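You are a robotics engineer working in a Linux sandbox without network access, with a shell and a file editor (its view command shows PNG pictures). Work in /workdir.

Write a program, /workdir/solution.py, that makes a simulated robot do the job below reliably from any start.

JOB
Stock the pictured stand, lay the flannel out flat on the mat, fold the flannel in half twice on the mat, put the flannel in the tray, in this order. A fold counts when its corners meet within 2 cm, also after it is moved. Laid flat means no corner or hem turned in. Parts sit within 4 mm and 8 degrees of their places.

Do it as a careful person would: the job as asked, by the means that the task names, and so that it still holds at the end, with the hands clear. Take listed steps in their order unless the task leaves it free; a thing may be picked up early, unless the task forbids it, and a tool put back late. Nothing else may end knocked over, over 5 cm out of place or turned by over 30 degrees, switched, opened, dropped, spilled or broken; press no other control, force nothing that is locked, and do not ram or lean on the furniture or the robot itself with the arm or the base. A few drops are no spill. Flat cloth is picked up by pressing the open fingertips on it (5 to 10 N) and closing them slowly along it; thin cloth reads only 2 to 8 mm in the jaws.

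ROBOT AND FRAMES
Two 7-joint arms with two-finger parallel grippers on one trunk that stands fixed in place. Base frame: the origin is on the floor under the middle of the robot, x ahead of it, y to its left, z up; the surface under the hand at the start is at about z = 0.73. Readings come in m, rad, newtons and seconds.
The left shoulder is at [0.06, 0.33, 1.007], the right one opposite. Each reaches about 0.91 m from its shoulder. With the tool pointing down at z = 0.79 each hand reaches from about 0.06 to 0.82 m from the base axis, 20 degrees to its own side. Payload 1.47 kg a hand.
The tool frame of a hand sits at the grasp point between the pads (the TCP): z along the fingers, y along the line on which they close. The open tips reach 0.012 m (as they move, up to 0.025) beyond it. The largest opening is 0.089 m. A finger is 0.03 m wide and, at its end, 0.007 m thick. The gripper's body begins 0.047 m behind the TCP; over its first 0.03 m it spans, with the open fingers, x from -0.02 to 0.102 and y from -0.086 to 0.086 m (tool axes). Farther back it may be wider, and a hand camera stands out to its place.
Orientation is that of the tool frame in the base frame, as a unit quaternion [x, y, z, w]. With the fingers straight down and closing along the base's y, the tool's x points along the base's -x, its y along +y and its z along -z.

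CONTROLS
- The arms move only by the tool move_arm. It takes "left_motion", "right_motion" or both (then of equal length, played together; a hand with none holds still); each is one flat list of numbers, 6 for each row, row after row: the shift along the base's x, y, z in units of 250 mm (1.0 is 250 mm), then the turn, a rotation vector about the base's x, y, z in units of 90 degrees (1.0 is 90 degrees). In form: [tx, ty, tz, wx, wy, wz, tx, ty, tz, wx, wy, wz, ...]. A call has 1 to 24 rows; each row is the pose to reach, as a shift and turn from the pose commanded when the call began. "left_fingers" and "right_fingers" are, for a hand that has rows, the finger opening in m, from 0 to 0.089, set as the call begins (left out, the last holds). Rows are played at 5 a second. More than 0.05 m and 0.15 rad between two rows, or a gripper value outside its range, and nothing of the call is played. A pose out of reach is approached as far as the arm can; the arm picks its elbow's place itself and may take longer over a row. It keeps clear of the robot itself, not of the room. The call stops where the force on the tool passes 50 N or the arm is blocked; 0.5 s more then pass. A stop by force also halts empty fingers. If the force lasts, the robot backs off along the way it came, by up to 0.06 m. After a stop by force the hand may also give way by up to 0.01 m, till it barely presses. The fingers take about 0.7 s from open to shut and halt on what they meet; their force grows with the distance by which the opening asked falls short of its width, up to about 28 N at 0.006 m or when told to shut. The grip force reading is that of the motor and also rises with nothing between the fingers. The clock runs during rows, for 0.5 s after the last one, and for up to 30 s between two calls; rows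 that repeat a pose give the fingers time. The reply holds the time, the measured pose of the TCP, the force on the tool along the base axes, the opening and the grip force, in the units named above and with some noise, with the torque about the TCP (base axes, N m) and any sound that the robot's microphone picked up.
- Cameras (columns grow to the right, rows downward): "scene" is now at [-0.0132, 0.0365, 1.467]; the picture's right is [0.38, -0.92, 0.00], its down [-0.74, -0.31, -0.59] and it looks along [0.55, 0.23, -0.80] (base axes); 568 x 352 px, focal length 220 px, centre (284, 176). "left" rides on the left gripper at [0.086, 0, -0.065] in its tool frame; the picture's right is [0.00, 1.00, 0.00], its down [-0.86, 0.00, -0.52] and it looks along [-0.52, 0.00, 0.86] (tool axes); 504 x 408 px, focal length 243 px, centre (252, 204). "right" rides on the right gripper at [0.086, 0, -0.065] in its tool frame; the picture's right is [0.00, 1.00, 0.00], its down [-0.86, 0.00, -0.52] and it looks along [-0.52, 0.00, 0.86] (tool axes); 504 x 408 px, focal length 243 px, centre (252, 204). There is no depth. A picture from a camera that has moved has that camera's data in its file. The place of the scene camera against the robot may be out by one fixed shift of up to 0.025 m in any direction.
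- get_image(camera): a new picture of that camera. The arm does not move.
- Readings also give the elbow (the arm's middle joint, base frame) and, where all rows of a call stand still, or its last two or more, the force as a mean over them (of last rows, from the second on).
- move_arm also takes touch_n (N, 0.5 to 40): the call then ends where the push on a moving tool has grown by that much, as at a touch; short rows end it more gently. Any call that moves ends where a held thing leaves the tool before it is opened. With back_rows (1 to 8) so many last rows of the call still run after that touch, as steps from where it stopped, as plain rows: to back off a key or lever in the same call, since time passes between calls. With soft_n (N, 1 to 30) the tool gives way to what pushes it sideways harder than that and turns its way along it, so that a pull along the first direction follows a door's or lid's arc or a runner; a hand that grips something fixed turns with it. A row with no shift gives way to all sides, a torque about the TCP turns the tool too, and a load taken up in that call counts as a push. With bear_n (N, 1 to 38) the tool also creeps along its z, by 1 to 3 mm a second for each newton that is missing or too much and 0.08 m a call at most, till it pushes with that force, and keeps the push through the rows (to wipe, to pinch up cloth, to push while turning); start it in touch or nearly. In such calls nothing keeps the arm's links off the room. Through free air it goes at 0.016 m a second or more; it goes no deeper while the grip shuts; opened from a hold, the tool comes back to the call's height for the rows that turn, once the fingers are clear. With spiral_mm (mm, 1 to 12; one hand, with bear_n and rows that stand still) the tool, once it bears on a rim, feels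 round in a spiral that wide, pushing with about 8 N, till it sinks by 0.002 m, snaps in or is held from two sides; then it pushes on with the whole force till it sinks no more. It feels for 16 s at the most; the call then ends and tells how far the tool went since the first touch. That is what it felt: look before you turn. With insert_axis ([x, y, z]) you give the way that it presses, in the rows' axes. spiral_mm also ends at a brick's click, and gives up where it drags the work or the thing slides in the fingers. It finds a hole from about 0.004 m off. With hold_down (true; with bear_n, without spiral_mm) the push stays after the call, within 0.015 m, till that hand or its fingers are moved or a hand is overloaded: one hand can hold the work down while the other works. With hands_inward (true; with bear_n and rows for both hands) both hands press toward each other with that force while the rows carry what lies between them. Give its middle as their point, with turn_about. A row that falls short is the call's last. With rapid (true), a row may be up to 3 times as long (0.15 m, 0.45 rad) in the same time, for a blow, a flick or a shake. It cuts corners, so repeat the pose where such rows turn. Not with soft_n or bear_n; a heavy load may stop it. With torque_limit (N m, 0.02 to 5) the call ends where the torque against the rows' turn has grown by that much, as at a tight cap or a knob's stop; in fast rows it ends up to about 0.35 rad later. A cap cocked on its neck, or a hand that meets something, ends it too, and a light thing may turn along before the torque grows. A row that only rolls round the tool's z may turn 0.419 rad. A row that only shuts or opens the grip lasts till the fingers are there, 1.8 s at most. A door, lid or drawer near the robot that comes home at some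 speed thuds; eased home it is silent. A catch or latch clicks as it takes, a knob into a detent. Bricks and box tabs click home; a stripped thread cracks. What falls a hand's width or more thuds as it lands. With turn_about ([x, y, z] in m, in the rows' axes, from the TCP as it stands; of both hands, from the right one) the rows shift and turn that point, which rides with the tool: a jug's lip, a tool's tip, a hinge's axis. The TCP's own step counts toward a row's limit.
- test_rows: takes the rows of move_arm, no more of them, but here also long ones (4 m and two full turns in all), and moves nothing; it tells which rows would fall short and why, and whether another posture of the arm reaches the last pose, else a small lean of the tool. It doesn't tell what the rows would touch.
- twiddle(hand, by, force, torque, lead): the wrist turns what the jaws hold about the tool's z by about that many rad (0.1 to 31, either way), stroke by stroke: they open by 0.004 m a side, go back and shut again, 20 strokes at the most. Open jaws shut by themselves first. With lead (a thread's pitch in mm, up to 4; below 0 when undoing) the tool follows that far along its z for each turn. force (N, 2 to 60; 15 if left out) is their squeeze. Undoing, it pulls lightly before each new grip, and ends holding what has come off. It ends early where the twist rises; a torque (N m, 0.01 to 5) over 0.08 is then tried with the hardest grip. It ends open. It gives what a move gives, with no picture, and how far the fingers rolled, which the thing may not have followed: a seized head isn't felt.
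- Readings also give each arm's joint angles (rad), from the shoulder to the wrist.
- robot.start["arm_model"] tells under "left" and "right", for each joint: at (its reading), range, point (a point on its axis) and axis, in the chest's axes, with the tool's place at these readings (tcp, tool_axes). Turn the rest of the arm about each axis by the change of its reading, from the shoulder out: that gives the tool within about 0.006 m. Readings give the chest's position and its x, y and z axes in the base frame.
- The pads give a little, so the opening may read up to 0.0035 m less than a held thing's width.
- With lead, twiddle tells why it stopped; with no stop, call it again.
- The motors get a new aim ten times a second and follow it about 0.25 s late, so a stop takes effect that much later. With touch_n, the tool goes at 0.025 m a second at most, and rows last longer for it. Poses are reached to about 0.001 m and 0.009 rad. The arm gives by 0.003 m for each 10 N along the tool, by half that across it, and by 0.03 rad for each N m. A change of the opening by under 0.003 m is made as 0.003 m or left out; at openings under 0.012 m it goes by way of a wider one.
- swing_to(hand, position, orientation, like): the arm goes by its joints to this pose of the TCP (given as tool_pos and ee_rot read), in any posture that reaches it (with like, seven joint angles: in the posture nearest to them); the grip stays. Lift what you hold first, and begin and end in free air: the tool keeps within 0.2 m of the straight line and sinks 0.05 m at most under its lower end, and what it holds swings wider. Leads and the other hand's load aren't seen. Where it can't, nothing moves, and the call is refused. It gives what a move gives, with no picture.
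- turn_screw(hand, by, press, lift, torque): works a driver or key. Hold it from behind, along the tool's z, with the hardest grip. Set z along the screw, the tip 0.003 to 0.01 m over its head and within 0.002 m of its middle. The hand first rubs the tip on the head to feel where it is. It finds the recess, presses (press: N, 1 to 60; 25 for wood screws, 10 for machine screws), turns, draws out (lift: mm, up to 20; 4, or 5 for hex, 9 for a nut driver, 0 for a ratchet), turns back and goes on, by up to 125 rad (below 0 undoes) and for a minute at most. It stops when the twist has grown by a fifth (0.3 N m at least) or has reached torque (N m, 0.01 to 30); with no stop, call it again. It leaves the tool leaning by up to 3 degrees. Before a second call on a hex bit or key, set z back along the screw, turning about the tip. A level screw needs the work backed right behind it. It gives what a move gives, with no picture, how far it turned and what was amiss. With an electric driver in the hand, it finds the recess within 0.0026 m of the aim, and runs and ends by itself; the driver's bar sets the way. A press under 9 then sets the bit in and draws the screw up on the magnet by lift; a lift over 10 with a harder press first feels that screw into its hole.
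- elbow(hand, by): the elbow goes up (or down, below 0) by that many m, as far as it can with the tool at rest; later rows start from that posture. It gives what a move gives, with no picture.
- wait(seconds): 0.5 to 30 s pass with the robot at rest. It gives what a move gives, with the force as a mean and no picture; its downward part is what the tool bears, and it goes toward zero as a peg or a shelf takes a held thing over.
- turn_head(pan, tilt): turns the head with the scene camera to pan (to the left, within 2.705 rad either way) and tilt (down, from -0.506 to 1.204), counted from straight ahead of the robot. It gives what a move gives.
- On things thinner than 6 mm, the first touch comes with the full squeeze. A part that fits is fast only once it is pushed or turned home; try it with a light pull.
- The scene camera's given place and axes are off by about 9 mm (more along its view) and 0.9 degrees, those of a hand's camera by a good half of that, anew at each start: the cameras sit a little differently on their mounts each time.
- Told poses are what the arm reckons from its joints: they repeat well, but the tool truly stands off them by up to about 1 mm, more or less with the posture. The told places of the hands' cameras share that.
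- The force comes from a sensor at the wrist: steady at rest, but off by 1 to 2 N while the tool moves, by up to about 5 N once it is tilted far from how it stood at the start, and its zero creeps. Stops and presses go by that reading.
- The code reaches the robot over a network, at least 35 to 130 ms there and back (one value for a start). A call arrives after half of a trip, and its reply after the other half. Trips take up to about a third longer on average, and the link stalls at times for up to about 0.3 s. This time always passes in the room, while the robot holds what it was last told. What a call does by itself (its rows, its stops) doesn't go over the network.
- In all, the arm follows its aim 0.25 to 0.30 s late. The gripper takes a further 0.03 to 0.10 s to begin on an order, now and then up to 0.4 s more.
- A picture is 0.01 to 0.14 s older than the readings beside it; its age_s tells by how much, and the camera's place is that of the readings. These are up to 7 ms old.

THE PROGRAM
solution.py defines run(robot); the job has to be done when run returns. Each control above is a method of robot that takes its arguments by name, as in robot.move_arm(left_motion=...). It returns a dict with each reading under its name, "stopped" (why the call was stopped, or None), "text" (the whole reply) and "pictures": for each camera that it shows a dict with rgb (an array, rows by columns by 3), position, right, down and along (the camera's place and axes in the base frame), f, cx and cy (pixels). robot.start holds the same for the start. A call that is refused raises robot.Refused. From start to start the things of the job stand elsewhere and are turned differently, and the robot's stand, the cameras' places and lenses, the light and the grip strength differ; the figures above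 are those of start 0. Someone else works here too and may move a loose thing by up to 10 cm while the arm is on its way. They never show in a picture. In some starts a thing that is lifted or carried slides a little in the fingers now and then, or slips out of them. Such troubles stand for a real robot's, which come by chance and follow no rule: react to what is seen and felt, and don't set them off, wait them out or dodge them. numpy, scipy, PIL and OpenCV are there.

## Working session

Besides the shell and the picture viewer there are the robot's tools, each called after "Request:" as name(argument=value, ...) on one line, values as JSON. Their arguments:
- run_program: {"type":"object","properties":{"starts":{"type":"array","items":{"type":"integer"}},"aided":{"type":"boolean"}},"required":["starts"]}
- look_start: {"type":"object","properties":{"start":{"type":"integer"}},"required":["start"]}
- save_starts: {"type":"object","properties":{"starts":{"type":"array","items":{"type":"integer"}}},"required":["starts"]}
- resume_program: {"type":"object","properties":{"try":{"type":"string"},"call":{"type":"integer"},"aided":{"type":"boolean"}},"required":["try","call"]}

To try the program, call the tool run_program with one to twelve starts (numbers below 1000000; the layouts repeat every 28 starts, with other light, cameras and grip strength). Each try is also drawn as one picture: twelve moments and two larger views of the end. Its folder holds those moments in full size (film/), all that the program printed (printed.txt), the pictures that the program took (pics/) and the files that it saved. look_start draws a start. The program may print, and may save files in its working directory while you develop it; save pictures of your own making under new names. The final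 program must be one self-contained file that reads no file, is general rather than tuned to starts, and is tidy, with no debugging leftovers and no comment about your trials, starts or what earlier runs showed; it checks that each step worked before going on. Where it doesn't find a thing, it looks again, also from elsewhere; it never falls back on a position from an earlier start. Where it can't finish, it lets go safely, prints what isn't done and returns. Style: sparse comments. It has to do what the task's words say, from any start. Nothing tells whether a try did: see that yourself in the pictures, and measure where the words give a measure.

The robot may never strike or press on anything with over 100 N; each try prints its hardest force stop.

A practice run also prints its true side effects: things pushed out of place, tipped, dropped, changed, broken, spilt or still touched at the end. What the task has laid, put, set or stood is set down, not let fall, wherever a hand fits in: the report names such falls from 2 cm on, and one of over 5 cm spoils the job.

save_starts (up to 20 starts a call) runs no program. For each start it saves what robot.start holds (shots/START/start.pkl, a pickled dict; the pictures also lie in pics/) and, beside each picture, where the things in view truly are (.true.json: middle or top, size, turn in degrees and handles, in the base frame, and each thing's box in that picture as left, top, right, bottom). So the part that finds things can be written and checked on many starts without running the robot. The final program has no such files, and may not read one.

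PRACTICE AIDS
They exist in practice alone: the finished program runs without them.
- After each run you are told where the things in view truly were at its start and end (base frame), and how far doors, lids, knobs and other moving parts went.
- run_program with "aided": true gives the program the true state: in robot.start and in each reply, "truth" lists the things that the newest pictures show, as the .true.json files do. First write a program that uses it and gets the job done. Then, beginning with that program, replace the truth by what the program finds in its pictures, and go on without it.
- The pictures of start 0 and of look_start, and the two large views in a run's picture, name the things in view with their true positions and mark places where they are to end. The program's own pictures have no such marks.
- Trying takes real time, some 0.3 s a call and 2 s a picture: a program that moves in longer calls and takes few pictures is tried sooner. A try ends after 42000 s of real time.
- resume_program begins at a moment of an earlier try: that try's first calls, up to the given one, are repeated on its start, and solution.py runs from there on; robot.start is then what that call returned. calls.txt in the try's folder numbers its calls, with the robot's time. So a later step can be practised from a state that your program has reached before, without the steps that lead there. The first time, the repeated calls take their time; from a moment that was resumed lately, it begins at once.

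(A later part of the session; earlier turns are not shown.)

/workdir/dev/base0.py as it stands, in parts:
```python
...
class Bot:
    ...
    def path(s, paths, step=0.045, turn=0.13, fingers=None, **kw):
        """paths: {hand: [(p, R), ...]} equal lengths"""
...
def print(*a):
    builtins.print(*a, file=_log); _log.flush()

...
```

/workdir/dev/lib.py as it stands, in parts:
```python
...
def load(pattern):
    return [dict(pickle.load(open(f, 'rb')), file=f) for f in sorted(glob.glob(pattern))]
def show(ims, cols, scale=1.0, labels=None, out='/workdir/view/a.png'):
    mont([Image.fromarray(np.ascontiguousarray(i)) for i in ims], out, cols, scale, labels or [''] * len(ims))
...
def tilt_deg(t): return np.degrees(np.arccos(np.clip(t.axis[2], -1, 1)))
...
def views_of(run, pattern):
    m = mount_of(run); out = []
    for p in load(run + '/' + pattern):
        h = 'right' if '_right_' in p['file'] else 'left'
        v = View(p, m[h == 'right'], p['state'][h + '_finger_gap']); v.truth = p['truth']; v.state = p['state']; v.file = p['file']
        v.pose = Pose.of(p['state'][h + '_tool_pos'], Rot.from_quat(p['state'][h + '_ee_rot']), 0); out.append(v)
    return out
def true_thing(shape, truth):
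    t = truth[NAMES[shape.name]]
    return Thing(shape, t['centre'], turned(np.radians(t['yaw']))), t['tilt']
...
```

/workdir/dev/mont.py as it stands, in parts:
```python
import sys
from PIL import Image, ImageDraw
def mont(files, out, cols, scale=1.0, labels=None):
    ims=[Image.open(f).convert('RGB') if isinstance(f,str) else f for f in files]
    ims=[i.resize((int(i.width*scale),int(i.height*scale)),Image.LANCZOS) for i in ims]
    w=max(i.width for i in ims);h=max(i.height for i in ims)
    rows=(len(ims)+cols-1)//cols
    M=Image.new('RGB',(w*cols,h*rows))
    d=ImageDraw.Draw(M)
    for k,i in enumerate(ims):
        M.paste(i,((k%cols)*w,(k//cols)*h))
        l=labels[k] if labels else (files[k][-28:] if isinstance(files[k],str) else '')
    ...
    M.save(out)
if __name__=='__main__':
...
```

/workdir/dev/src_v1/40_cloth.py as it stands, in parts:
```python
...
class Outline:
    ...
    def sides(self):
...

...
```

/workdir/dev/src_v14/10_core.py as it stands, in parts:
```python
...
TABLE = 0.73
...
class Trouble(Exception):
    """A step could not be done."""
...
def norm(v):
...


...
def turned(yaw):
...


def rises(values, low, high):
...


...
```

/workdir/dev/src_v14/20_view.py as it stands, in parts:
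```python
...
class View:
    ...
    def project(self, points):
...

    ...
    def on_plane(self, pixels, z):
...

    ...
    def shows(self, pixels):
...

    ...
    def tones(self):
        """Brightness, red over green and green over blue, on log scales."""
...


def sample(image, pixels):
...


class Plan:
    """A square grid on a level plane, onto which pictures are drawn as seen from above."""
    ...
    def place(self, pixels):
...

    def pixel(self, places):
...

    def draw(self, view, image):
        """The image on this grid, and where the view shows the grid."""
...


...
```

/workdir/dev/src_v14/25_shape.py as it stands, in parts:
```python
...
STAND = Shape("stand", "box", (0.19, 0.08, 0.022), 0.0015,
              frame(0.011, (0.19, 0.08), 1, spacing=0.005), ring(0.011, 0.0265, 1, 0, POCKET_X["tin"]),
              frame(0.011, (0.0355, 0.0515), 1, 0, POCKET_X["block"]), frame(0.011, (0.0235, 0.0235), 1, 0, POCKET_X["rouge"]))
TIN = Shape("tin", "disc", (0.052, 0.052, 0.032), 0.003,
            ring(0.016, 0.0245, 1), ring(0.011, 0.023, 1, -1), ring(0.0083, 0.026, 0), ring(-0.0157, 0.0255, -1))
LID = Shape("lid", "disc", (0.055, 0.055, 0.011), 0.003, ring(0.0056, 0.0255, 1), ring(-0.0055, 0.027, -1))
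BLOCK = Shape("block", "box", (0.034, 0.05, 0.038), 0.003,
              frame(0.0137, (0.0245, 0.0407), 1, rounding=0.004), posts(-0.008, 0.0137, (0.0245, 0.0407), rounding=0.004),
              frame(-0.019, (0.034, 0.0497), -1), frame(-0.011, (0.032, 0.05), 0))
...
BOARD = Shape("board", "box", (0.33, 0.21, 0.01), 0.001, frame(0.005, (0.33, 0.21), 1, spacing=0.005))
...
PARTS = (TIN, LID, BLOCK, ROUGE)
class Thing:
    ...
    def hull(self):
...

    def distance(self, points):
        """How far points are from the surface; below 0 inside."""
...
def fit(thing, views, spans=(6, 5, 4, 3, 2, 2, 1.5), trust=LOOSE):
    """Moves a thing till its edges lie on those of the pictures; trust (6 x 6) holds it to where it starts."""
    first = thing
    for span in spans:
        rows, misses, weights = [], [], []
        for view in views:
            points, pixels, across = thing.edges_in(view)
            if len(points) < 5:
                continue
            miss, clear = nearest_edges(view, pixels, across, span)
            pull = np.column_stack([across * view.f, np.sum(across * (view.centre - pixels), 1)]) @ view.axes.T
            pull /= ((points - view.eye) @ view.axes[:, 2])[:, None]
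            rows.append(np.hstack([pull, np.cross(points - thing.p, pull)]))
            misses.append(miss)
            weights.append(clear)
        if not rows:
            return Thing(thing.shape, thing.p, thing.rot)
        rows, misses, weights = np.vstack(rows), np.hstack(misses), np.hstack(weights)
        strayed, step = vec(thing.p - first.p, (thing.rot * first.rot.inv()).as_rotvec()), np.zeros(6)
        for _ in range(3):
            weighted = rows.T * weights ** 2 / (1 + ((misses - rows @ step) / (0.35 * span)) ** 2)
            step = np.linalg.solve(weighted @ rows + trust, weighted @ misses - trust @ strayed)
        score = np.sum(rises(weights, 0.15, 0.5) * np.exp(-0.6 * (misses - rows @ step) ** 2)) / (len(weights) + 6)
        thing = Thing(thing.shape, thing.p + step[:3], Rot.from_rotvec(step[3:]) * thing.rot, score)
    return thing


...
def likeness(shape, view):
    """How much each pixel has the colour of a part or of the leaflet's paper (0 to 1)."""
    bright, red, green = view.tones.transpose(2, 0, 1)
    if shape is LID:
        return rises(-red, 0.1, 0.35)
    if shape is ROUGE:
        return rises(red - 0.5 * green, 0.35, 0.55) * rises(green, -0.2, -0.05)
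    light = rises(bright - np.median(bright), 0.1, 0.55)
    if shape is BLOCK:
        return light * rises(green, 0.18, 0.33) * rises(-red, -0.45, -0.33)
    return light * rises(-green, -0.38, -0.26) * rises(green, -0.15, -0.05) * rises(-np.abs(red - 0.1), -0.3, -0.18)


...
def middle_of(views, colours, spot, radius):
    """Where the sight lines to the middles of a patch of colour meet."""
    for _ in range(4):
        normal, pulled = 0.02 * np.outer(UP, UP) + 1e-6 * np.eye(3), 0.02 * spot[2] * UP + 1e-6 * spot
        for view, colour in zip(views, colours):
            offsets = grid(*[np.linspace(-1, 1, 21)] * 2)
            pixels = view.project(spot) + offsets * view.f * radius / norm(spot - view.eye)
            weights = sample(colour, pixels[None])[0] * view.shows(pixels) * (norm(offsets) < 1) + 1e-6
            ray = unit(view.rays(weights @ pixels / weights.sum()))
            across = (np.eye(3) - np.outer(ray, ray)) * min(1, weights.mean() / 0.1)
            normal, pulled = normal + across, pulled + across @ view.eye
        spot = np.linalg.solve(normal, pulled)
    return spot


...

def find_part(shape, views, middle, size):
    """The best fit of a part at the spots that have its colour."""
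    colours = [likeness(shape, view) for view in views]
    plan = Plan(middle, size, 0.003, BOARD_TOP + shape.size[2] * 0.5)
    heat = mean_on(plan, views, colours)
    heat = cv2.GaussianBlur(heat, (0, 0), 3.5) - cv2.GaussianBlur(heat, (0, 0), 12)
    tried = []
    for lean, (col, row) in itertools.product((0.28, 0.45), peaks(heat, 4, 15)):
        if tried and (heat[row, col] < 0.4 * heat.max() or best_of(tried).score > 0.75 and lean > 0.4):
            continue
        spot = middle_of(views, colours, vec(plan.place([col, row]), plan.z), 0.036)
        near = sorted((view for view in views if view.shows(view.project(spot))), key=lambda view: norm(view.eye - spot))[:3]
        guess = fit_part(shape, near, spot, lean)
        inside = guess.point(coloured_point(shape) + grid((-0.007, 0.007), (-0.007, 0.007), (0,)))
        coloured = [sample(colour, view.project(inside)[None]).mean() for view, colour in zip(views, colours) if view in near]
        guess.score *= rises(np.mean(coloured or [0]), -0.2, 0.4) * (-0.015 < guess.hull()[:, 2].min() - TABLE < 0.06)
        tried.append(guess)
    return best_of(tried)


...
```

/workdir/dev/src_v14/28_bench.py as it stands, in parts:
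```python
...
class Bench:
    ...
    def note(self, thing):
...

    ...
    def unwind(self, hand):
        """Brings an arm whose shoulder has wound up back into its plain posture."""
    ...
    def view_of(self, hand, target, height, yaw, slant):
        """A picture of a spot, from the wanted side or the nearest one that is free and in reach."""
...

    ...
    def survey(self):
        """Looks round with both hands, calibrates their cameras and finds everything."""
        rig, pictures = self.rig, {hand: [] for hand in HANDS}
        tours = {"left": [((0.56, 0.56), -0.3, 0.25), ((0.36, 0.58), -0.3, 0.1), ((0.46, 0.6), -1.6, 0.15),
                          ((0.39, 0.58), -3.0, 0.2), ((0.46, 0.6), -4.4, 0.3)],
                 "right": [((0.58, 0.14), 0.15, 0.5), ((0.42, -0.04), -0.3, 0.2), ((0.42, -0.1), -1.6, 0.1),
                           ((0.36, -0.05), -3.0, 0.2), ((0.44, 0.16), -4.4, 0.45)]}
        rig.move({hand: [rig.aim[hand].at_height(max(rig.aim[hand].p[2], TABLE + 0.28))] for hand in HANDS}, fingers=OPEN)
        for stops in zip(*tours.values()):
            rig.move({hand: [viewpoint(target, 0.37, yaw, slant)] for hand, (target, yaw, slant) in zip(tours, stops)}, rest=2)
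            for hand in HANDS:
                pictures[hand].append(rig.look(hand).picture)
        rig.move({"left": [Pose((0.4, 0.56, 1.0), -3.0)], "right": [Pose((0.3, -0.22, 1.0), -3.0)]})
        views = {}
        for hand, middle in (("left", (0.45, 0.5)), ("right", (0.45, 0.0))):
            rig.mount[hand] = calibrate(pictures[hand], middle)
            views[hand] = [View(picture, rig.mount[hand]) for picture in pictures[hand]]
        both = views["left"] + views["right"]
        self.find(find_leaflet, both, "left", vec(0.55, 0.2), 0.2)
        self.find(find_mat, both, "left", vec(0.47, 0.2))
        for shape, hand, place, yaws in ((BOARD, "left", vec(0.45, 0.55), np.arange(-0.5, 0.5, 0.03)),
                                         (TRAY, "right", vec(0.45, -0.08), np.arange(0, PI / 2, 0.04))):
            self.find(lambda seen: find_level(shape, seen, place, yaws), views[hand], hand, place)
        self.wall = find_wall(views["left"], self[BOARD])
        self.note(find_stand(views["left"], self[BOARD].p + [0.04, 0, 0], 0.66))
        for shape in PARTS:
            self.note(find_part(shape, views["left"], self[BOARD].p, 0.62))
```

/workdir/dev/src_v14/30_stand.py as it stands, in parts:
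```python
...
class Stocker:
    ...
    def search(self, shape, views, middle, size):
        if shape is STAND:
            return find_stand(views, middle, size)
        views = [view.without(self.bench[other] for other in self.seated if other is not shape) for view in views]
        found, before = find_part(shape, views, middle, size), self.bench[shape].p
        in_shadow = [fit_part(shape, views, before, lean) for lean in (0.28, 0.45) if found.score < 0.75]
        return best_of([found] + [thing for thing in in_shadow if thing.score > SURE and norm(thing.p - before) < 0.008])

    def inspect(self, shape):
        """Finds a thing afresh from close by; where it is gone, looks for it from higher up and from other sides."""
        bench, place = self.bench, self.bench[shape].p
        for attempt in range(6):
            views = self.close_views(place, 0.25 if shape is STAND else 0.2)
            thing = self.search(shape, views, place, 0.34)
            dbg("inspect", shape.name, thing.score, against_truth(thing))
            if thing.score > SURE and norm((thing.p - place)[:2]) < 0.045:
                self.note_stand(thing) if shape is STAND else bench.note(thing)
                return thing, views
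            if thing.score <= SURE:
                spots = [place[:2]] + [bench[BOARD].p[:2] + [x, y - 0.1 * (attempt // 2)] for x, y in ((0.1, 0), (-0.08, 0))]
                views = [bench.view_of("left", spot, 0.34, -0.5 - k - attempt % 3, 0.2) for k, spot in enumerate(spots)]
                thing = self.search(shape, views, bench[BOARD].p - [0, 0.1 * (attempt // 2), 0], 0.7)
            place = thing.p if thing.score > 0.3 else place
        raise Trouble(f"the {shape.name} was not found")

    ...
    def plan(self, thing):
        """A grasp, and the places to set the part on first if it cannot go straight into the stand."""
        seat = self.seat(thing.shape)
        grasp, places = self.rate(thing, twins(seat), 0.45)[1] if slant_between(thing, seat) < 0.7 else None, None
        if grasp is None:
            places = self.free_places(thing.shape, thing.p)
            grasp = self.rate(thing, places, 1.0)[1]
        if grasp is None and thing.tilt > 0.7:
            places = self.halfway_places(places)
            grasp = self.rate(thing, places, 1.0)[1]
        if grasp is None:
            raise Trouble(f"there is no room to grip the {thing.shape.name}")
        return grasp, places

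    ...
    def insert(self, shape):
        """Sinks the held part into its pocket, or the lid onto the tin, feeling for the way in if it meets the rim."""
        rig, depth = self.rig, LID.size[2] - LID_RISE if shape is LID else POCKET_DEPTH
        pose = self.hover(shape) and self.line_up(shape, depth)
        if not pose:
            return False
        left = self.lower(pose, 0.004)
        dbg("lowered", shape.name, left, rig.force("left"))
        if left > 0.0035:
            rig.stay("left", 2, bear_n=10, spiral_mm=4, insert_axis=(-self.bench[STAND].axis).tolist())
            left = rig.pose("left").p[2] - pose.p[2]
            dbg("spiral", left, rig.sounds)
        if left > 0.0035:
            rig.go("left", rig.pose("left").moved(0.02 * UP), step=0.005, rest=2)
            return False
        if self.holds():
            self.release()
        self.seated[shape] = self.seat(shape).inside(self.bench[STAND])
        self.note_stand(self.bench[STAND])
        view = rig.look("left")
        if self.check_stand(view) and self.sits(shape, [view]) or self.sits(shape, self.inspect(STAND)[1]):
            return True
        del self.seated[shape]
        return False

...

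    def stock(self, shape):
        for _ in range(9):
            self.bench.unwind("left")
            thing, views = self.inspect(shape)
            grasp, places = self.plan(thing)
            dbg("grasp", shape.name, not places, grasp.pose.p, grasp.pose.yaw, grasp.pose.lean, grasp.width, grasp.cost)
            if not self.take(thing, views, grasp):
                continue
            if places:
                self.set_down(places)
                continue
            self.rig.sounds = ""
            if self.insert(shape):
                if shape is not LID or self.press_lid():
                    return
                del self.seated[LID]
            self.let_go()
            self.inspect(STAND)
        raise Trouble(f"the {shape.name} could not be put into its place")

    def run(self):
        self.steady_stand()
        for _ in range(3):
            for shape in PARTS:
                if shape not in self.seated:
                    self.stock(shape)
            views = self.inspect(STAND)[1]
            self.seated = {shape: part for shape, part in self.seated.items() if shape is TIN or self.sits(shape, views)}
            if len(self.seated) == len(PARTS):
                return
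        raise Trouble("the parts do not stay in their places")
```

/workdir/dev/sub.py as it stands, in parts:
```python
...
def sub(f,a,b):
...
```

```bash
cd /workdir && cat dev/lib.py | head -50; cat src/20_view.py | sed -n 1,75p; python3 - <<'EOF'
import pickle,glob,numpy as np
from PIL import Image
fs=sorted(glob.glob('runs/081_start581/p0*_left_survey.pkl'))[:4]+['runs/081_start581/p086_left_view_of.pkl','runs/081_start581/p089_left_view_of.pkl']
ims=[pickle.load(open(f,'rb'))['rgb'] for f in fs]
Image.fromarray(np.vstack([np.hstack(ims[:3]),np.hstack(ims[3:])])).save('view/a.png')
EOF
```

```text
"""Loads src/*.py into this namespace for offline work."""
import glob, pickle, sys, time
for _f in sorted(glob.glob('/workdir/src/*.py')):
    exec(compile(open(_f).read(), _f, 'exec'))
np.set_printoptions(precision=4, suppress=True, linewidth=200)
from PIL import Image
sys.path.insert(0, '/workdir/dev')
from mont import mont
def load(pattern):
    return [dict(pickle.load(open(f, 'rb')), file=f) for f in sorted(glob.glob(pattern))]
def show(ims, cols, scale=1.0, labels=None, out='/workdir/view/a.png'):
    mont([Image.fromarray(np.ascontiguousarray(i)) for i in ims], out, cols, scale, labels or [''] * len(ims))
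NAMES = {'stand': 'polishing stand', 'tin': 'wax tin', 'lid': 'wax tin lid', 'block': 'buffing block', 'rouge': 'rouge bar', 'board': 'polishing board'}
def overlay(view, things, half=60, zoom=3, centre=None, ):
    c = view.project(things[0].p if centre is None else centre).round()
    im = cv2.resize(cv2.getRectSubPix(view.rgb, (2 * half + 1, 2 * half + 1), tuple(c)), None, fx=zoom, fy=zoom, interpolation=cv2.INTER_CUBIC)
    for t in things:
        for q in t.edges_in(view)[1]:
            q = (q - c + half + .5) * zoom - .5
            cv2.circle(im, (int(round(q[0] * 8)), int(round(q[1] * 8))), 8, (0, 255, 255), -1, cv2.LINE_AA, 3)
    return im
def tilt_deg(t): return np.degrees(np.arccos(np.clip(t.axis[2], -1, 1)))
def yaw_deg(t): return np.degrees(angle_of(t.rot.apply([1, 0, 0])))
def layout(s):
    import json
    T = {}
    for f in glob.glob('/workdir/shots/%d/**/*.true.json' % (s % 28), recursive=True):
        t = json.load(open(f)); t = t if isinstance(t, list) else t.get('things', t)
        T.update({x['name']: x for x in t})
    return T
def against_truth(t): return ""
import re
def mount_of(run):
    t = open(run + '/log.txt').read()
    return [np.array(eval(x)) for x in re.findall(r"array\((\[[^]]*\])\)", t[t.index('wall'):].split('\n')[0])]
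def views_of(run, pattern):
    m = mount_of(run); out = []
    for p in load(run + '/' + pattern):
        h = 'right' if '_right_' in p['file'] else 'left'
        v = View(p, m[h == 'right'], p['state'][h + '_finger_gap']); v.truth = p['truth']; v.state = p['state']; v.file = p['file']
        v.pose = Pose.of(p['state'][h + '_tool_pos'], Rot.from_quat(p['state'][h + '_ee_rot']), 0); out.append(v)
    return out
def true_thing(shape, truth):
    t = truth[NAMES[shape.name]]
    return Thing(shape, t['centre'], turned(np.radians(t['yaw']))), t['tilt']
def cloth_truth(): return ''
def corner_truth(p): return ''
def dbg(*a): pass
def dbg_look(*a): pass
# ---------------------------------------------------------------- pictures

class View:
    """A picture with its camera; mount corrects the told camera (shift and turn in its own axes)."""

    def __init__(self, picture, mount, gap=OPEN):
        self.picture, self.rgb, self.gap = picture, picture["rgb"], gap
        told = np.column_stack([picture["right"], picture["down"], picture["along"]])
        self.eye = picture["position"] + told @ mount[:3]
        self.axes = told @ Rot.from_rotvec(mount[3:]).as_matrix()
        self.f, self.centre = picture["f"], np.array([picture["cx"], picture["cy"]]) - 0.5

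    def project(self, points):
        local = (np.asarray(points) - self.eye) @ self.axes
        return self.centre + self.f * local[..., :2] / np.maximum(local[..., 2:], 1e-3)

    def rays(self, pixels):
        flat = (np.asarray(pixels, float) - self.centre) / self.f
        return np.concatenate([flat, np.ones(flat.shape[:-1] + (1,))], -1) @ self.axes.T

    def on_plane(self, pixels, z):
        rays = self.rays(pixels)
        return self.eye + rays * (z - self.eye[2]) / np.minimum(rays[..., 2:], -1e-3)

    def blank(self, outlines=()):
        """A mask of the picture without its border and without the hulls of these sets of pixels."""
        mask = np.pad(np.ones(np.subtract(self.rgb.shape[:2], 6), np.uint8), 3)
        for pixels in outlines:
            hull = cv2.convexHull(np.clip(pixels, -2000, 2000).round().astype(np.int32))
            cv2.polylines(cv2.fillConvexPoly(mask, hull, 0), [hull], True, 0, 5)
        return mask

    @cached_property
    def mask(self):
        """The pixels that the hand's own fingers leave free."""
        fingers = [(finger_points(self.gap - 0.003, side, tip_reach(self.gap) - 0.002) - CAMERA_MOUNT) @ CAMERA_AXES for side in (-1, 1)]
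        mask = self.blank(self.centre + self.f * local[:, :2] / local[:, 2:] for local in fingers)
        mask[int(self.centre[1] + 0.72 * self.f):] = 0
        return mask

    def masked(self, mask):
        view = copy.copy(self)
        view.mask = mask
        return view

    def without(self, things):
        return self.masked(self.mask & self.blank(self.project(thing.hull()) for thing in things))

    def shows(self, pixels):
        cols, rows = (np.clip(pixels[..., k].round(), 0, self.mask.shape[1 - k] - 1).astype(int) for k in (0, 1))
        return self.mask[rows, cols] > 0

    @cached_property
    def smooth(self):
        return cv2.GaussianBlur(self.rgb.astype(np.float32), (0, 0), 0.6) + 12

    @cached_property
    def tones(self):
        """Brightness, red over green and green over blue, on log scales."""
        red, green, blue = np.log(self.smooth).transpose(2, 0, 1)
        return np.dstack([(red + green + blue) / 3, red - green, green - blue])


def sample(image, pixels):
    pixels = pixels.astype(np.float32)
    return cv2.remap(image, pixels[..., 0], pixels[..., 1], cv2.INTER_LINEAR, borderMode=cv2.BORDER_REPLICATE)


class Plan:
    """A square grid on a level plane, onto which pictures are drawn as seen from above."""

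    def __init__(self, middle, size, cell, z=TABLE):
        self.count, self.cell, self.z = int(size / cell), cell, z
        self.corner = np.asarray(middle)[:2] + size / 2
        self.places = self.place(np.indices((self.count, self.count))[::-1].transpose(1, 2, 0))
```

View /workdir/view/a.png

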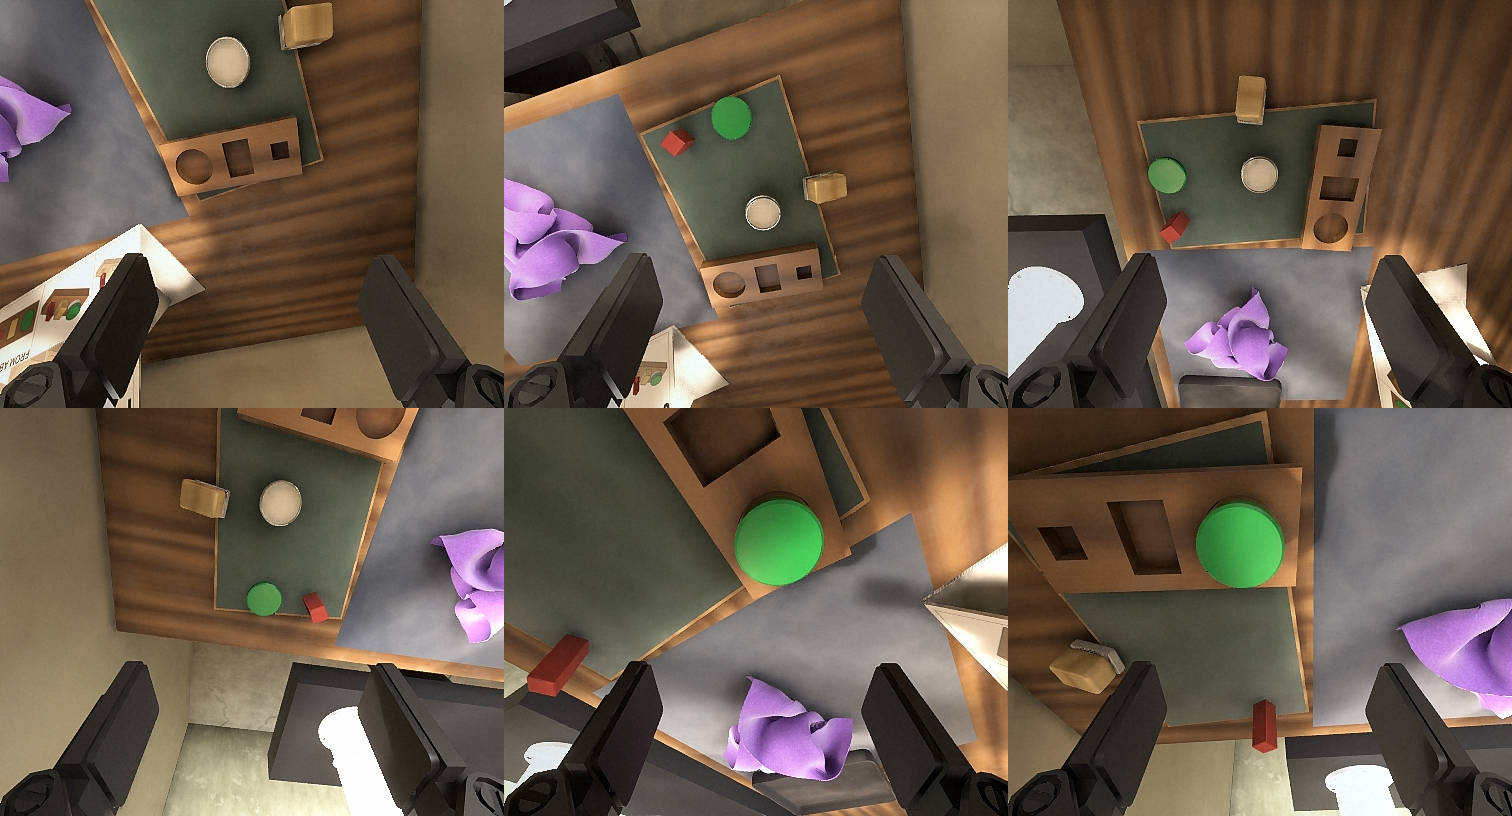

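```bash
cd /workdir && cat > dev/t_blk2.py <<'EOF'
import sys; sys.path.insert(0,'/workdir/dev')
from lib import *
for run in sorted(glob.glob('runs/081_*')+glob.glob('runs/072_*')):
    vs=views_of(run,'p0[01]*_left_survey.pkl'); T={}
    for v in vs: T.update(v.truth)
    b=np.array(T['buffing block']['centre'])+[0,0,.0137]; st=np.array(T['polishing stand']['centre']); yaw=np.radians(T['polishing stand']['yaw'])
    s=st+turned(yaw).apply([-.02,.03,.011])
    def tone(p): 
        r=[(sample(v.tones,v.project(p)[None,None])[0,0]-[np.median(v.tones[...,0]),0,0],sample(likeness(BLOCK,v),v.project(p)[None,None])[0,0]) for v in vs if v.shows(v.project(p))]
        return np.median([a for a,_ in r],0).round(2),round(float(np.mean([l for _,l in r])),2)
    print(run[5:],'block',*tone(b),'stand',*tone(s))
EOF
python3 dev/t_blk2.py; cat dev/eval_parts.py
```

```text
072_start504 block [0.79 0.16 0.36] 1.0 stand [-0.13  0.34  0.43] 0.0
072_start506 block [0.79 0.15 0.33] 0.96 stand [0.15 0.28 0.28] 0.06
072_start507 block [0.54 0.22 0.4 ] 0.94 stand [0.21 0.34 0.43] 0.2
072_start511 block [0.42 0.23 0.38] 0.7 stand [0.02 0.31 0.4 ] 0.0
072_start513 block [0.37 0.23 0.43] 0.57 stand [0.7  0.24 0.27] 0.46
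072_start515 block [0.55 0.19 0.4 ] 0.87 stand [-0.09  0.32  0.43] 0.0
072_start518 block [0.48 0.28 0.48] 0.79 stand [0.18 0.34 0.37] 0.15
072_start519 block [0.5  0.23 0.44] 0.88 stand [0.21 0.32 0.42] 0.22
072_start523 block [0.52 0.18 0.39] 0.94 stand [0.29 0.25 0.35] 0.38
072_start526 block [0.67 0.06 0.35] 1.0 stand [0.25 0.29 0.39] 0.34
072_start529 block [0.57 0.22 0.41] 0.99 stand [0.19 0.33 0.42] 0.19
072_start531 block [0.59 0.17 0.37] 0.97 stand [0.44 0.28 0.34] 0.74
081_start560 block [0.75 0.2  0.41] 1.0 stand [-0.08  0.36  0.47] 0.0
081_start563 block [0.58 0.2  0.43] 0.98 stand [0.28 0.3  0.38] 0.31
081_start566 block [0.27 0.24 0.48] 0.41 stand [0.24 0.31 0.36] 0.26
081_start567 block [0.46 0.28 0.54] 0.81 stand [0.18 0.39 0.51] 0.09
081_start570 block [0.5  0.25 0.47] 0.87 stand [-0.01  0.37  0.47] 0.0
081_start577 block [0.78 0.19 0.39] 1.0 stand [0.52 0.29 0.33] 0.68
081_start578 block [0.49 0.24 0.44] 0.88 stand [0.4  0.29 0.34] 0.52
081_start580 block [0.63 0.16 0.35] 0.98 stand [0.26 0.32 0.35] 0.36
081_start581 block [0.3  0.26 0.48] 0.37 stand [0.22 0.34 0.4 ] 0.24
081_start583 block [0.1  0.23 0.43] 0.1 stand [0.08 0.36 0.47] 0.0
081_start584 block [0.52 0.18 0.43] 0.81 stand [0.24 0.27 0.36] 0.3
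081_start586 block [0.27 0.22 0.49] 0.32 stand [0.38 0.28 0.39] 0.43
import sys; sys.path.insert(0,'/workdir/dev')
from lib import *
for r in sorted(glob.glob('runs/009_*')):
    V=[v for v in views_of(r,'p*_left_*.pkl') if 'survey' not in v.file]
    print(r)
    k=0
    while k<len(V)-1:
        v=V[k]
        if 'view_of' in v.file and 'view_of' in V[k+1].file:
            vs=V[k:k+2]; k+=2
            c=np.mean([w.on_plane(w.centre+[0,-40],.75) for w in vs],0)
            for sh in PARTS:
                if NAMES[sh.name] not in v.truth: continue
                t,tilt=true_thing(sh,v.truth)
                if not all(w.shows(w.project(t.p)) and norm(w.eye-t.p)<.24 for w in vs): continue
                if true_thing(STAND,{**layout(int(r.split('start')[1])),**v.truth})[0].distance(t.p[None])[0]<.016: continue
                f=find_part(sh,vs,t.p,.34)
                print('  view',sh.name,'%.2f'%f.score,((f.p-t.p)*1000).round(1),'%.1f/%d'%(tilt_deg(f),tilt))
        elif 'in_hand' in v.file or 'hover' in v.file or 'line_up' in v.file or 'set_down' in v.file:
            k+=1
            for sh in PARTS:
                if NAMES[sh.name] not in v.truth: continue
                t,tilt=true_thing(sh,v.truth)
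                if norm(t.p-v.pose.p)>.04 or t.p[2]<.765: continue
                tool = np.kron(np.eye(2), v.pose.rot.as_matrix())
                trust = tool @ np.diag([2e5, 2e5, 2e5, 3e4, 50, 3e4]) @ tool.T
                w=v.masked(v.blank())
                f=best_of(fit(x,[w],(5,4,3,2,2,1.5),trust) for x in (t,Thing(sh,t.p,t.rot*turned(PI/2))))
                print('  hand',sh.name,'%.2f'%f.score,(v.pose.rot.inv().apply(f.p-t.p)*1000).round(1),'%.1f/%d'%(tilt_deg(f),tilt))
        else: k+=1
```

```bash
cd /workdir && cat > /tmp/e3.py <<'EOF'
import sys; sys.path.insert(0,'/workdir/dev')
from sub import sub
F='src/25_shape.py'
sub(F,'''    light = rises(bright - np.median(bright), 0.1, 0.55)
    if shape is BLOCK:
        return light * rises(green, 0.18, 0.33) * rises(-red, -0.45, -0.33)
    return light * rises(''','''    if shape is BLOCK:
        return rises(bright - np.median(bright), -0.2, 0.3) * rises(green, 0.22, 0.33) * rises(green - red, 0.08, 0.18) * rises(red, -0.02, 0.06)
    return rises(bright - np.median(bright), 0.1, 0.55) * rises(''')
sub(F,'''def find_part(shape, views, middle, size):
    """The best fit of a part at the spots that have its colour."""''','''def find_part(shape, views, middle, size, stand):
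    """The best fit of a part at the spots that have its colour and where the stand leaves room for it."""''')
sub(F,'''        guess.score *= rises(np.mean(coloured or [0]), -0.2, 0.4) * (-0.015 < guess.hull()[:, 2].min() - TABLE < 0.06)
''','''        possible = -0.015 < guess.hull()[:, 2].min() - TABLE < 0.06 and stand.distance(guess.p[None])[0] > -0.003
        guess.score *= rises(np.mean(coloured or [0]), -0.2, 0.4) * possible
''')
sub('src/28_bench.py','''self[BOARD].p, 0.62))''','''self[BOARD].p, 0.62, self[STAND]))''')
F='src/30_stand.py'
sub(F,'''find_part(shape, views, middle, size), self''','''find_part(shape, views, middle, size, self.bench[STAND]), self''')
sub(F,'''    def inspect(self, shape):
''','''    def look_round(self, shape, place, attempt):
        """Searches the board and its surroundings from higher up, at each attempt from other sides."""
        board, shift = self.bench[BOARD].p, 0.1 * (attempt // 2)
        spots = [place[:2]] + [board[:2] + [x, -shift] for x in (0.1, -0.08)]
        views = [self.bench.view_of("left", spot, 0.34, -0.5 - k - attempt % 3, 0.2) for k, spot in enumerate(spots)]
        return self.search(shape, views, board - [0, shift, 0], 0.7)

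    def inspect(self, shape):
''')
sub(F,'''        """Finds a thing afresh from close by; where it is gone, looks for it from higher up and from other sides."""''',
'''        """Finds a thing afresh from close by; where it is gone, looks round for it."""''')
sub(F,'''                spots = [place[:2]] + [bench[BOARD].p[:2] + [x, y - 0.1 * (attempt // 2)] for x, y in ((0.1, 0), (-0.08, 0))]
                views = [bench.view_of("left", spot, 0.34, -0.5 - k - attempt % 3, 0.2) for k, spot in enumerate(spots)]
                thing = self.search(shape, views, bench[BOARD].p - [0, 0.1 * (attempt // 2), 0], 0.7)
''','''                thing = self.look_round(shape, place, attempt)
''')
sub(F,'''        """A grasp, and the places to set the part on first if it cannot go straight into the stand."""''',
'''        """A grasp, None if there is no room for one, and the places to set the part on first if it cannot go straight into the stand."""''')
sub(F,'''        if grasp is None:
            raise Trouble(f"there is no room to grip the {thing.shape.name}")
        return grasp, places''','''        return grasp, places''')
sub(F,'''    def stock(self, shape):
        for _ in range(9):
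            self.bench.unwind("left")
            thing, views = self.inspect(shape)
            grasp, places = self.plan(thing)
''','''    def stock(self, shape):
        """Tries to put a part into its place. One that cannot be gripped is looked for anew and left till others are out of the way."""
        for _ in range(6):
            self.bench.unwind("left")
            thing, views = self.inspect(shape)
            grasp, places = self.plan(thing)
            if grasp is None:
                other = self.look_round(shape, thing.p, 1)
                self.bench.note(other if other.score > 0.3 else thing)
                return
''')
sub(F,'''            self.inspect(STAND)
        raise Trouble(f"the {shape.name} could not be put into its place")
''','''            self.inspect(STAND)
''')
sub(F,'''        for _ in range(3):
            for shape in PARTS:
                if shape not in self.seated:
                    self.stock(shape)
''','''        for _ in range(4):
            for shape in PARTS:
                if shape not in self.seated and (shape is not LID or TIN in self.seated):
                    self.stock(shape)
''')
sub(F,'''        raise Trouble("the parts do not stay in their places")''','''        raise Trouble("it lacks the " + " and the ".join(shape.name for shape in PARTS if shape not in self.seated))''')
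EOF
python3 /tmp/e3.py; cat > dev/t_blk3.py <<'EOF'
import sys; sys.path.insert(0,'/workdir/dev')
from lib import *
for run in sys.argv[1:]:
    vs=views_of(run,'p0[01]*_left_survey.pkl'); T={}
    for v in vs: T.update(v.truth)
    st=true_thing(STAND,T)[0]; b,tilt=true_thing(BLOCK,T); t0=time.time()
    f=find_part(BLOCK,vs,np.array(T['polishing board']['centre']),.62,st); out='%s %.2f %s t%.0f/%d'%(run[5:],f.score,((f.p-b.p)*1000).round(),tilt_deg(f),tilt)
    V=[v for v in views_of(run,'p[01]*_left_view_of.pkl') if v.picture['by'][1:3] and 'close_views' in v.picture['by'] and 'stock' in v.picture['by']]
    for a,c in zip(V[::2],V[1::2]):
        if 'buffing block' not in c.truth: continue
        b,tilt=true_thing(BLOCK,c.truth)
        if norm((a.on_plane(a.centre+[0,-60],.75)-b.p)[:2])>.03: continue
        f=find_part(BLOCK,[a,c],b.p,.34,true_thing(STAND,{**T,**c.truth})[0]); out+=' | %.2f %s t%.0f/%d'%(f.score,((f.p-b.p)*1000).round(),tilt_deg(f),tilt)
    print(out,'%.0fs'%(time.time()-t0),flush=True)
EOF
ls -d runs/081_* runs/072_* | OMP_NUM_THREADS=1 xargs -P 2 -n 12 python3 dev/t_blk3.py | sort
```

```text
072_start504 0.86 [ 0. -2.  0.] t16/16 | 0.85 [-1. -2.  0.] t15/16 1s
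072_start506 0.83 [ 1.  1. -0.] t17/16 | 0.83 [ 0. -0. -1.] t16/16 1s
072_start507 0.82 [ 1. -1.  1.] t0/0 | 0.81 [ 1. -1.  1.] t0/0 1s
072_start511 0.74 [ 0. -1.  0.] t0/0 | 0.73 [ 1. -0.  1.] t0/0 | 0.78 [ 1. -0.  1.] t0/0 3s
072_start513 0.88 [-1. -1.  2.] t0/0 | 0.85 [-1. -1.  1.] t0/0 1s
072_start515 0.85 [ 0. -1.  1.] t0/0 | 0.81 [ 0. -0.  1.] t0/0 1s
072_start518 0.88 [ 0.  1. -0.] t0/0 | 0.85 [0. 1. 1.] t0/0 1s
072_start519 0.86 [1. 0. 0.] t33/31 | 0.87 [-0. -0.  0.] t32/31 2s
072_start523 0.87 [-0.  0.  0.] t0/0 | 0.86 [0. 1. 1.] t0/0 | 0.78 [-2.  0.  2.] t10/0 | 0.75 [-1.  0. -1.] t0/0 2s
072_start526 0.88 [-1.  0.  1.] t17/16 | 0.86 [-1.  0.  1.] t16/16 | 0.85 [-1.  0.  1.] t16/16 | 0.82 [-1.  1.  0.] t16/16 | 0.86 [-1.  0.  1.] t17/16 1s
072_start529 0.77 [-1. -2. -2.] t7/0 | 0.78 [-0. -0.  0.] t0/0 1s
072_start531 0.78 [1. 2. 0.] t0/0 | 0.84 [1. 1. 2.] t0/0 1s
081_start560 0.85 [-0.  1.  1.] t16/16 | 0.80 [0. 0. 0.] t16/16 1s
081_start563 0.84 [-1. -1.  1.] t0/0 | 0.84 [-0. -0.  1.] t0/0 | 0.75 [-3. -1. -0.] t11/0 1s
081_start566 0.92 [-1. -0.  0.] t18/19 | 0.86 [-0.  0.  0.] t18/19 | 0.84 [-1.  0. -0.] t0/0 1s
081_start567 0.82 [-1. -0. -0.] t0/0 | 0.88 [-0. -0.  1.] t0/0 1s
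081_start570 0.81 [-1.  1.  1.] t0/0 | 0.83 [-0.  1.  1.] t0/0 1s
081_start577 0.84 [-0.  0.  1.] t0/0 | 0.85 [ 1. -0.  0.] t0/0 1s
081_start578 0.73 [-1. -0.  1.] t0/0 | 0.80 [-0. -0.  0.] t0/0 2s
081_start580 0.88 [-1.  1.  1.] t17/15 | 0.81 [0. 1. 1.] t15/15 1s
081_start581 0.86 [-1. -1.  0.] t16/17 0s
081_start583 0.86 [-0. -1. -0.] t17/16 | 0.63 [-2.  0.  2.] t0/16 1s
081_start584 0.82 [-0. -2. -0.] t0/0 | 0.86 [-0. -1.  1.] t0/0 | 0.68 [-2. -2. -4.] t0/0 2s
081_start586 0.83 [0. 1. 1.] t14/13 | 0.74 [-3.  1. -3.] t9/13 | 0.86 [-1.  0.  1.] t0/0 1s
```

```bash
cd /workdir && cat > dev/par2.py <<'EOF'
import re, glob, numpy as np
rows=[]
for run in ('062','072','078','081'):
    for d in sorted(glob.glob(f'runs/{run}_start*')):
        L=open(d+'/printed.txt').read().split('\n'); flat=f1=None
        for i,l in enumerate(L):
            if l.startswith('flat'): flat=l
            if l.startswith('fold1'): f1=l
            if l.startswith('fold2'):
                m=re.search(r'(\d+,\d+ f\S+ )?A(\d+) x(\S+) y(\S+) z(\S+)',l)
                u=re.search(r'u\S+( c\S+)*',flat); z=re.findall(r' z(\S+)',flat)[-1]; o=re.search(r' ([0-3]{4}) o',flat)[1]
                p=re.search(r'(\d+,\d+ f\S+ )?P\S+ far\S+ near\S+',f1); g=re.findall(r' g([\d.]+)',l)
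                st=[]
                for k in L[i+1:]:
                    if not k.startswith('stow'): break
                    a=re.search(r'A(\d+)',k); st.append(''.join(re.findall(r' g[\d.]+,([\d.]+)',k))+':'+(a[1] if a else '-'))
                rows.append((int(m[2]) if m else 99,d[5:8]+'/'+d[-3:],o,u and u[0],'z'+z,p and p[0],','.join(g),m and m[1],' '.join(st)))
for r in sorted(rows,key=lambda r:r[0]): print(*r)
EOF
python3 dev/par2.py
```

```text
11 062/460 3012 u0.7/s2.8/b3 c1.3 c1.1 z2,12,12,1 P7,9 far-6,1 near-8,-4 4.0,4.8 None 6.4:14
11 072/506 3012 u1.9/s4.8/b6,4 c1.8 c3.9 z1,13,16,1 171,341 f.992 P9,11 far-9,1 near-5,-10 3.6,4.7 173,176 f.979  
11 078/545 3012 u2.2/s2.8/b4,5 c2.4 c3.0 z1,11,12,2 172,340 f.991 P5,11 far-4,-2 near-4,-10 3.7,4.7 172,175 f.981  
13 078/536 2103 u-0.2/s1.7/b2,2 c3.4 c2.3 z3,1,13,5 170,344 f.971 P9,10 far0,-10 near-3,-8 3.2,4.7 173,179 f.949  
13 078/540 3210 u2.1/s7.9/b2,4 c2.7 c3.8 z4,10,1,1 170,344 f.984 P7,8 far-5,-1 near-2,-8 3.5,4.3 171,177 f.982  
14 062/453 2301 u2.5/s7.2/b5 c0.8 c4.8 z1,1,10,1 P4,6 far6,-2 near2,-3 3.6,4.4 None 5.2:16
14 072/507 2103 u1.2/s0.0/b1,3 c4.5 c4.8 z5,10,10,4 172,341 f.974 P7,8 far1,-4 near2,-3 4.5,4.8 173,174 f.970  
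15 062/449 2103 u8.0/s1.7/b6 c4.0 c5.3 z3,10,10,1 P4,9 far-4,-8 near-1,3 3.8,4.6 None 4.9:18
15 081/578 3210 u4.3/s3.0/b5,4 c3.2 c4.0 z2,11,1,1 171,346 f.976 P6,8 far-5,0 near-5,-6 4.0,4.4 173,175 f.974  6.4:14
16 081/560 3012 u2.7/s6.9/b1,5 c0.3 c2.7 z1,10,13,1 170,338 f.992 P7,11 far-7,1 near-6,-9 3.6,4.3 171,175 f.979  5.8:9
17 072/513 3012 u4.4/s7.5/b1,6 c2.6 c1.0 z2,10,15,1 169,346 f.970 P9,12 far-9,-2 near-7,-10 3.6,4.4 171,177 f.966  
17 072/519 3210 u6.9/s7.7/b1,9 c2.5 c7.1 z1,8,1,1 170,340 f.974 P11,11 far-9,6 near-4,-10 3.6,4.3 171,176 f.962  
17 081/566 3210 u4.6/s6.1/b4,3 c3.0 c8.3 z9,11,10,1 170,347 f.965 P11,12 far-7,-1 near-6,-9 4.1,4.9 174,173 f.965  11.6:18 12.5:20 12.5:19 11.9:19 8.4:47
18 062/452 3012 u0.7/s6.7/b3 c4.5 c2.2 z1,12,10,6 P7,14 far-6,-1 near-9,-8 4.0,4.4 None 
18 072/531 2301 u2.6/s8.4/b4,6 c0.6 c3.5 z1,1,1,1 172,344 f.973 P2,9 far-2,-9 near2,-1 3.6,4.4 175,175 f.963  
18 081/563 3012 u2.5/s2.6/b1,10 c2.6 c11.1 z1,9,7,1 172,341 f.986 P6,10 far-8,6 near-4,-4 3.7,4.4 173,177 f.977  5.1:15
18 081/586 3012 u3.6/s5.8/b1,4 c1.4 c5.2 z2,8,11,3 170,344 f.981 P4,9 far-2,1 near-3,-8 3.6,4.9 171,176 f.979  5.9:13
19 062/448 2301 u-0.5/s7.3/b3 c3.7 c1.2 z1,1,14,5 P6,9 far1,-9 near0,0 3.7,4.4 None 4.8:16
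19 072/515 2103 u2.3/s2.3/b3,4 c4.6 c7.7 z6,22,8,1 171,342 f.982 P8,9 far1,-7 near1,-8 3.9,4.7 172,176 f.970  
19 081/583 0321 u4.5/s1.7/b4,6 c2.5 c6.8 z8,9,12,1 171,342 f.974 P6,6 far2,0 near5,-4 3.6,4.8 170,175 f.971  6.0:16
19 081/584 3210 u5.6/s6.9/b6,6 c3.1 c5.1 z7,10,1,1 170,343 f.975 P8,11 far-8,0 near-5,-6 3.6,4.8 172,178 f.968  4.8:21
20 072/504 3012 u3.0/s6.3/b0,4 c2.3 c2.7 z1,6,17,1 170,341 f.985 P7,11 far-11,1 near-6,-3 3.9,4.4 172,181 f.955  
20 072/526 3210 u0.5/s3.2/b6,3 c1.5 c6.6 z8,10,1,1 171,342 f.982 P5,11 far-6,-1 near-5,-2 3.6,3.9 175,180 f.959  
20 081/570 2103 u8.9/s3.3/b10,5 c7.5 c1.2 z1,1,1,10 172,347 f.970 P15,19 far7,-17 near6,-10 6.1,5.1 175,175 f.980  12.2:21 4.4:27
20 081/581 2103 u2.1/s2.3/b1,4 c1.2 c1.1 z1,9,12,1 171,337 f.973 P2,3 far1,-2 near0,2 3.6,4.3 171,174 f.963  4.8:18
21 062/450 3210 u-0.8/s8.0/b3 c4.2 c3.8 z4,11,12,1 P9,11 far-7,1 near-2,-9 3.6,4.1 None 4.8:23
21 078/537 2301 u-3.4/s8.4/b2,5 c1.8 c1.1 z1,1,12,1 173,346 f.979 P3,5 far5,-2 near2,-2 3.5,4.4 173,177 f.976  
22 081/567 3210 u8.2/s3.1/b9,4 c4.6 c4.2 z7,12,2,4 171,346 f.969 P12,14 far-11,-1 near-11,-4 3.5,4.9 171,182 f.962  
23 078/546 2103 u3.8/s4.5/b1,7 c3.0 c4.7 z5,12,8,1 169,342 f.987 P7,15 far0,-1 near15,-2 4.3,5.7 173,175 f.976  
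24 062/473 0123 u-0.2/s2.0/b4 c3.3 c4.1 z14,7,12,1 P10,15 far5,-10 near1,-10 4.6,4.9 None 
25 072/518 2103 u1.4/s2.8/b1,5 c5.0 c6.0 z3,8,13,1 171,344 f.979 P6,11 far4,0 near4,-10 4.1,4.8 174,175 f.967  
25 081/580 1230 u7.5/s1.2/b8,3 c1.1 c8.0 z4,1,1,1 172,344 f.975 P5,7 far-3,-4 near-7,-2 4.1,4.9 174,174 f.975  5.9:13
29 072/529 1230 u4.5/s6.9/b5,4 c2.2 c6.1 z3,1,19,1 171,344 f.971 P4,14 far-3,-2 near-4,-13 3.7,4.3 173,184 f.942  
34 062/462 2103 u2.6/s2.9/b6 c3.7 c5.3 z6,9,10,1 P10,13 far0,-11 near0,-10 3.5,3.5 None 4.0:25
34 078/544 3210 u5.9/s7.9/b4,5 c2.3 c1.8 z1,10,1,1 170,342 f.983 P4,13 far-4,-1 near-5,-12 3.6,3.6 171,186 f.943  
42 072/523 2301 u0.4/s0.3/b2,6 c7.8 c7.2 z1,13,8,9 170,345 f.969 P5,12 far4,2 near10,-7 3.6,3.6 172,186 f.931  
99 072/511 2301 u3.6/s2.8/b5,4 c5.7 c0.2 z1,1,5,8 173,343 f.963 P8,15 far7,-4 near9,-7 3.2 None 
99 078/554 3012 u11.2/s6.4/b3,6 c1.8 c3.7 z1,6,15,1 172,340 f.965 P9,12 far-8,-5 near-9,-8 2.4 None 
99 078/557 3210 u7.5/s3.2/b5,5 c8.0 c7.1 z8,3,1,11 172,344 f.977 P9,11 far-3,-2 near-1,-8 4.3,2.7 None 
99 081/577 3012 u0.7/s4.1/b2,4 c1.4 c3.7 z1,5,11,1 170,343 f.985 P10,13 far-9,-5 near-8,-10 3.5,3.8 None 
99 081/583 3210 u2.7/s6.1/b3,7 c0.7 c7.2 z5,10,5,1 171,343 f.971 P11,14 far-12,2 near-8,-8 3.6,4.1 None 
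99 081/586 3012 u7.6/s8.6/b2,7 c5.6 c7.9 z1,6,11,6 171,342 f.978 P9,12 far-5,7 near-4,-10 2.3 None 
```

```bash
cd /workdir && cat dev/q4.py; grep -h "^fold2" runs/072_start518/printed.txt runs/078_start546/printed.txt runs/062_start473/printed.txt runs/078_start537/printed.txt runs/072_start507/printed.txt runs/062_start460/printed.txt runs/062_start452/printed.txt runs/072_start515/printed.txt; cat > dev/q7.py <<'EOF'
import sys; sys.path.insert(0,'/workdir/dev')
from lib import *
ims,lab=[],[]
for r in sys.argv[1:]:
    run=glob.glob('runs/%s_start%s'%tuple(r.split('/')))[0]
    for v in views_of(run,'p*_view_of.pkl'):
        t=v.truth.get('flannel')
        if not t or 'find_tray' in v.picture['by']: continue
        c=np.array(t['own_corners']); A=max(norm(a-b) for a in c for b in c)
        if A<.05:
            m=np.array(t['centre']); pl=Plan(m,.22,.0005,.736); im=pl.draw(v,v.rgb)[0].astype(np.float32)
            g=im[...,1]; im=np.clip((im-np.percentile(im,5))*255/(np.percentile(im,99.5)-np.percentile(im,5)),0,255).astype(np.uint8).copy()
            for q,col in zip(c[np.argsort(-c[:,2])],((255,0,0),(255,255,0),(0,255,0),(0,255,255))): cv2.circle(im,tuple(int(x) for x in pl.pixel(q[:2])),2,col,-1)
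            ims.append(im); lab.append('%s A%.0f'%(r,A*1000)); break
show(ims,4,0.9,lab)
EOF
python3 dev/q7.py 081/580 072/518 078/546 078/537 081/566 081/570 081/584 081/581 072/506 078/545 081/560 081/578
```

```text
import sys; sys.path.insert(0,'/workdir/dev')
from lib import *
ims=[];lab=[]
for s in sys.argv[4:]:
    d='/workdir/runs/%s_start%s'%(sys.argv[1],s)
    P=sorted(load(d+'/p*_view_of.pkl'),key=lambda p:int(p['file'].split('/p')[-1].split('_')[0]))
    for p in P:
        if p['by'][1] in ('_frun','run') and 'Clearer' not in str(p['by']):
            ims.append((np.clip(p['rgb']/255.*1.1,0,1)**0.8*255).astype(np.uint8)); lab.append(s+' '+p['file'].split('/p')[-1][:3])
print(len(ims)); show(ims,int(sys.argv[2]),float(sys.argv[3]),lab)
fold2 g4.1 g4.8 hang121,129,129,111 174,175 f.967 A25 x-1,0,-3,-24 y1,0,5,-5 z8,6,2,5 >3 t=713
fold2 g4.3 g5.7 hang139,145,144,125 173,175 f.976 A23 x-2,0,-4,-23 y-1,0,1,-4 z11,4,2,2 >3 t=474
fold2 g4.6 g4.9 hang134,134,137,128 v11 A24 x5,0,-3,-17 y-5,0,-5,-11 z12,1,1,5 >3 t=847
fold2 g3.5 g4.4 hang137,144,142,131 173,177 f.976 A21 x-2,0,-5,-20 y-3,0,-1,-5 z6,4,3,3 >3 t=410
fold2 g4.5 g4.8 hang132,139,139,132 173,174 f.970 A14 x-1,0,-5,-13 y-2,0,-1,-1 z9,5,2,1 >3 t=572
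fold2 g4.0 g4.8 hang138,145,143,140 v11 A11 x-5,0,-4,-11 y0,0,6,-1 z8,3,3,1 >3 t=415
fold2 g4.0 g4.4 hang131,144,141,136 v11 A18 x-8,0,-6,-18 y-1,0,5,-4 z8,2,2,1 >3 t=784
fold2 g3.9 g4.7 hang124,134,135,125 172,176 f.970 A19 x-4,0,-4,-18 y-5,0,-2,-6 z15,1,1,4 >3 t=1107
```

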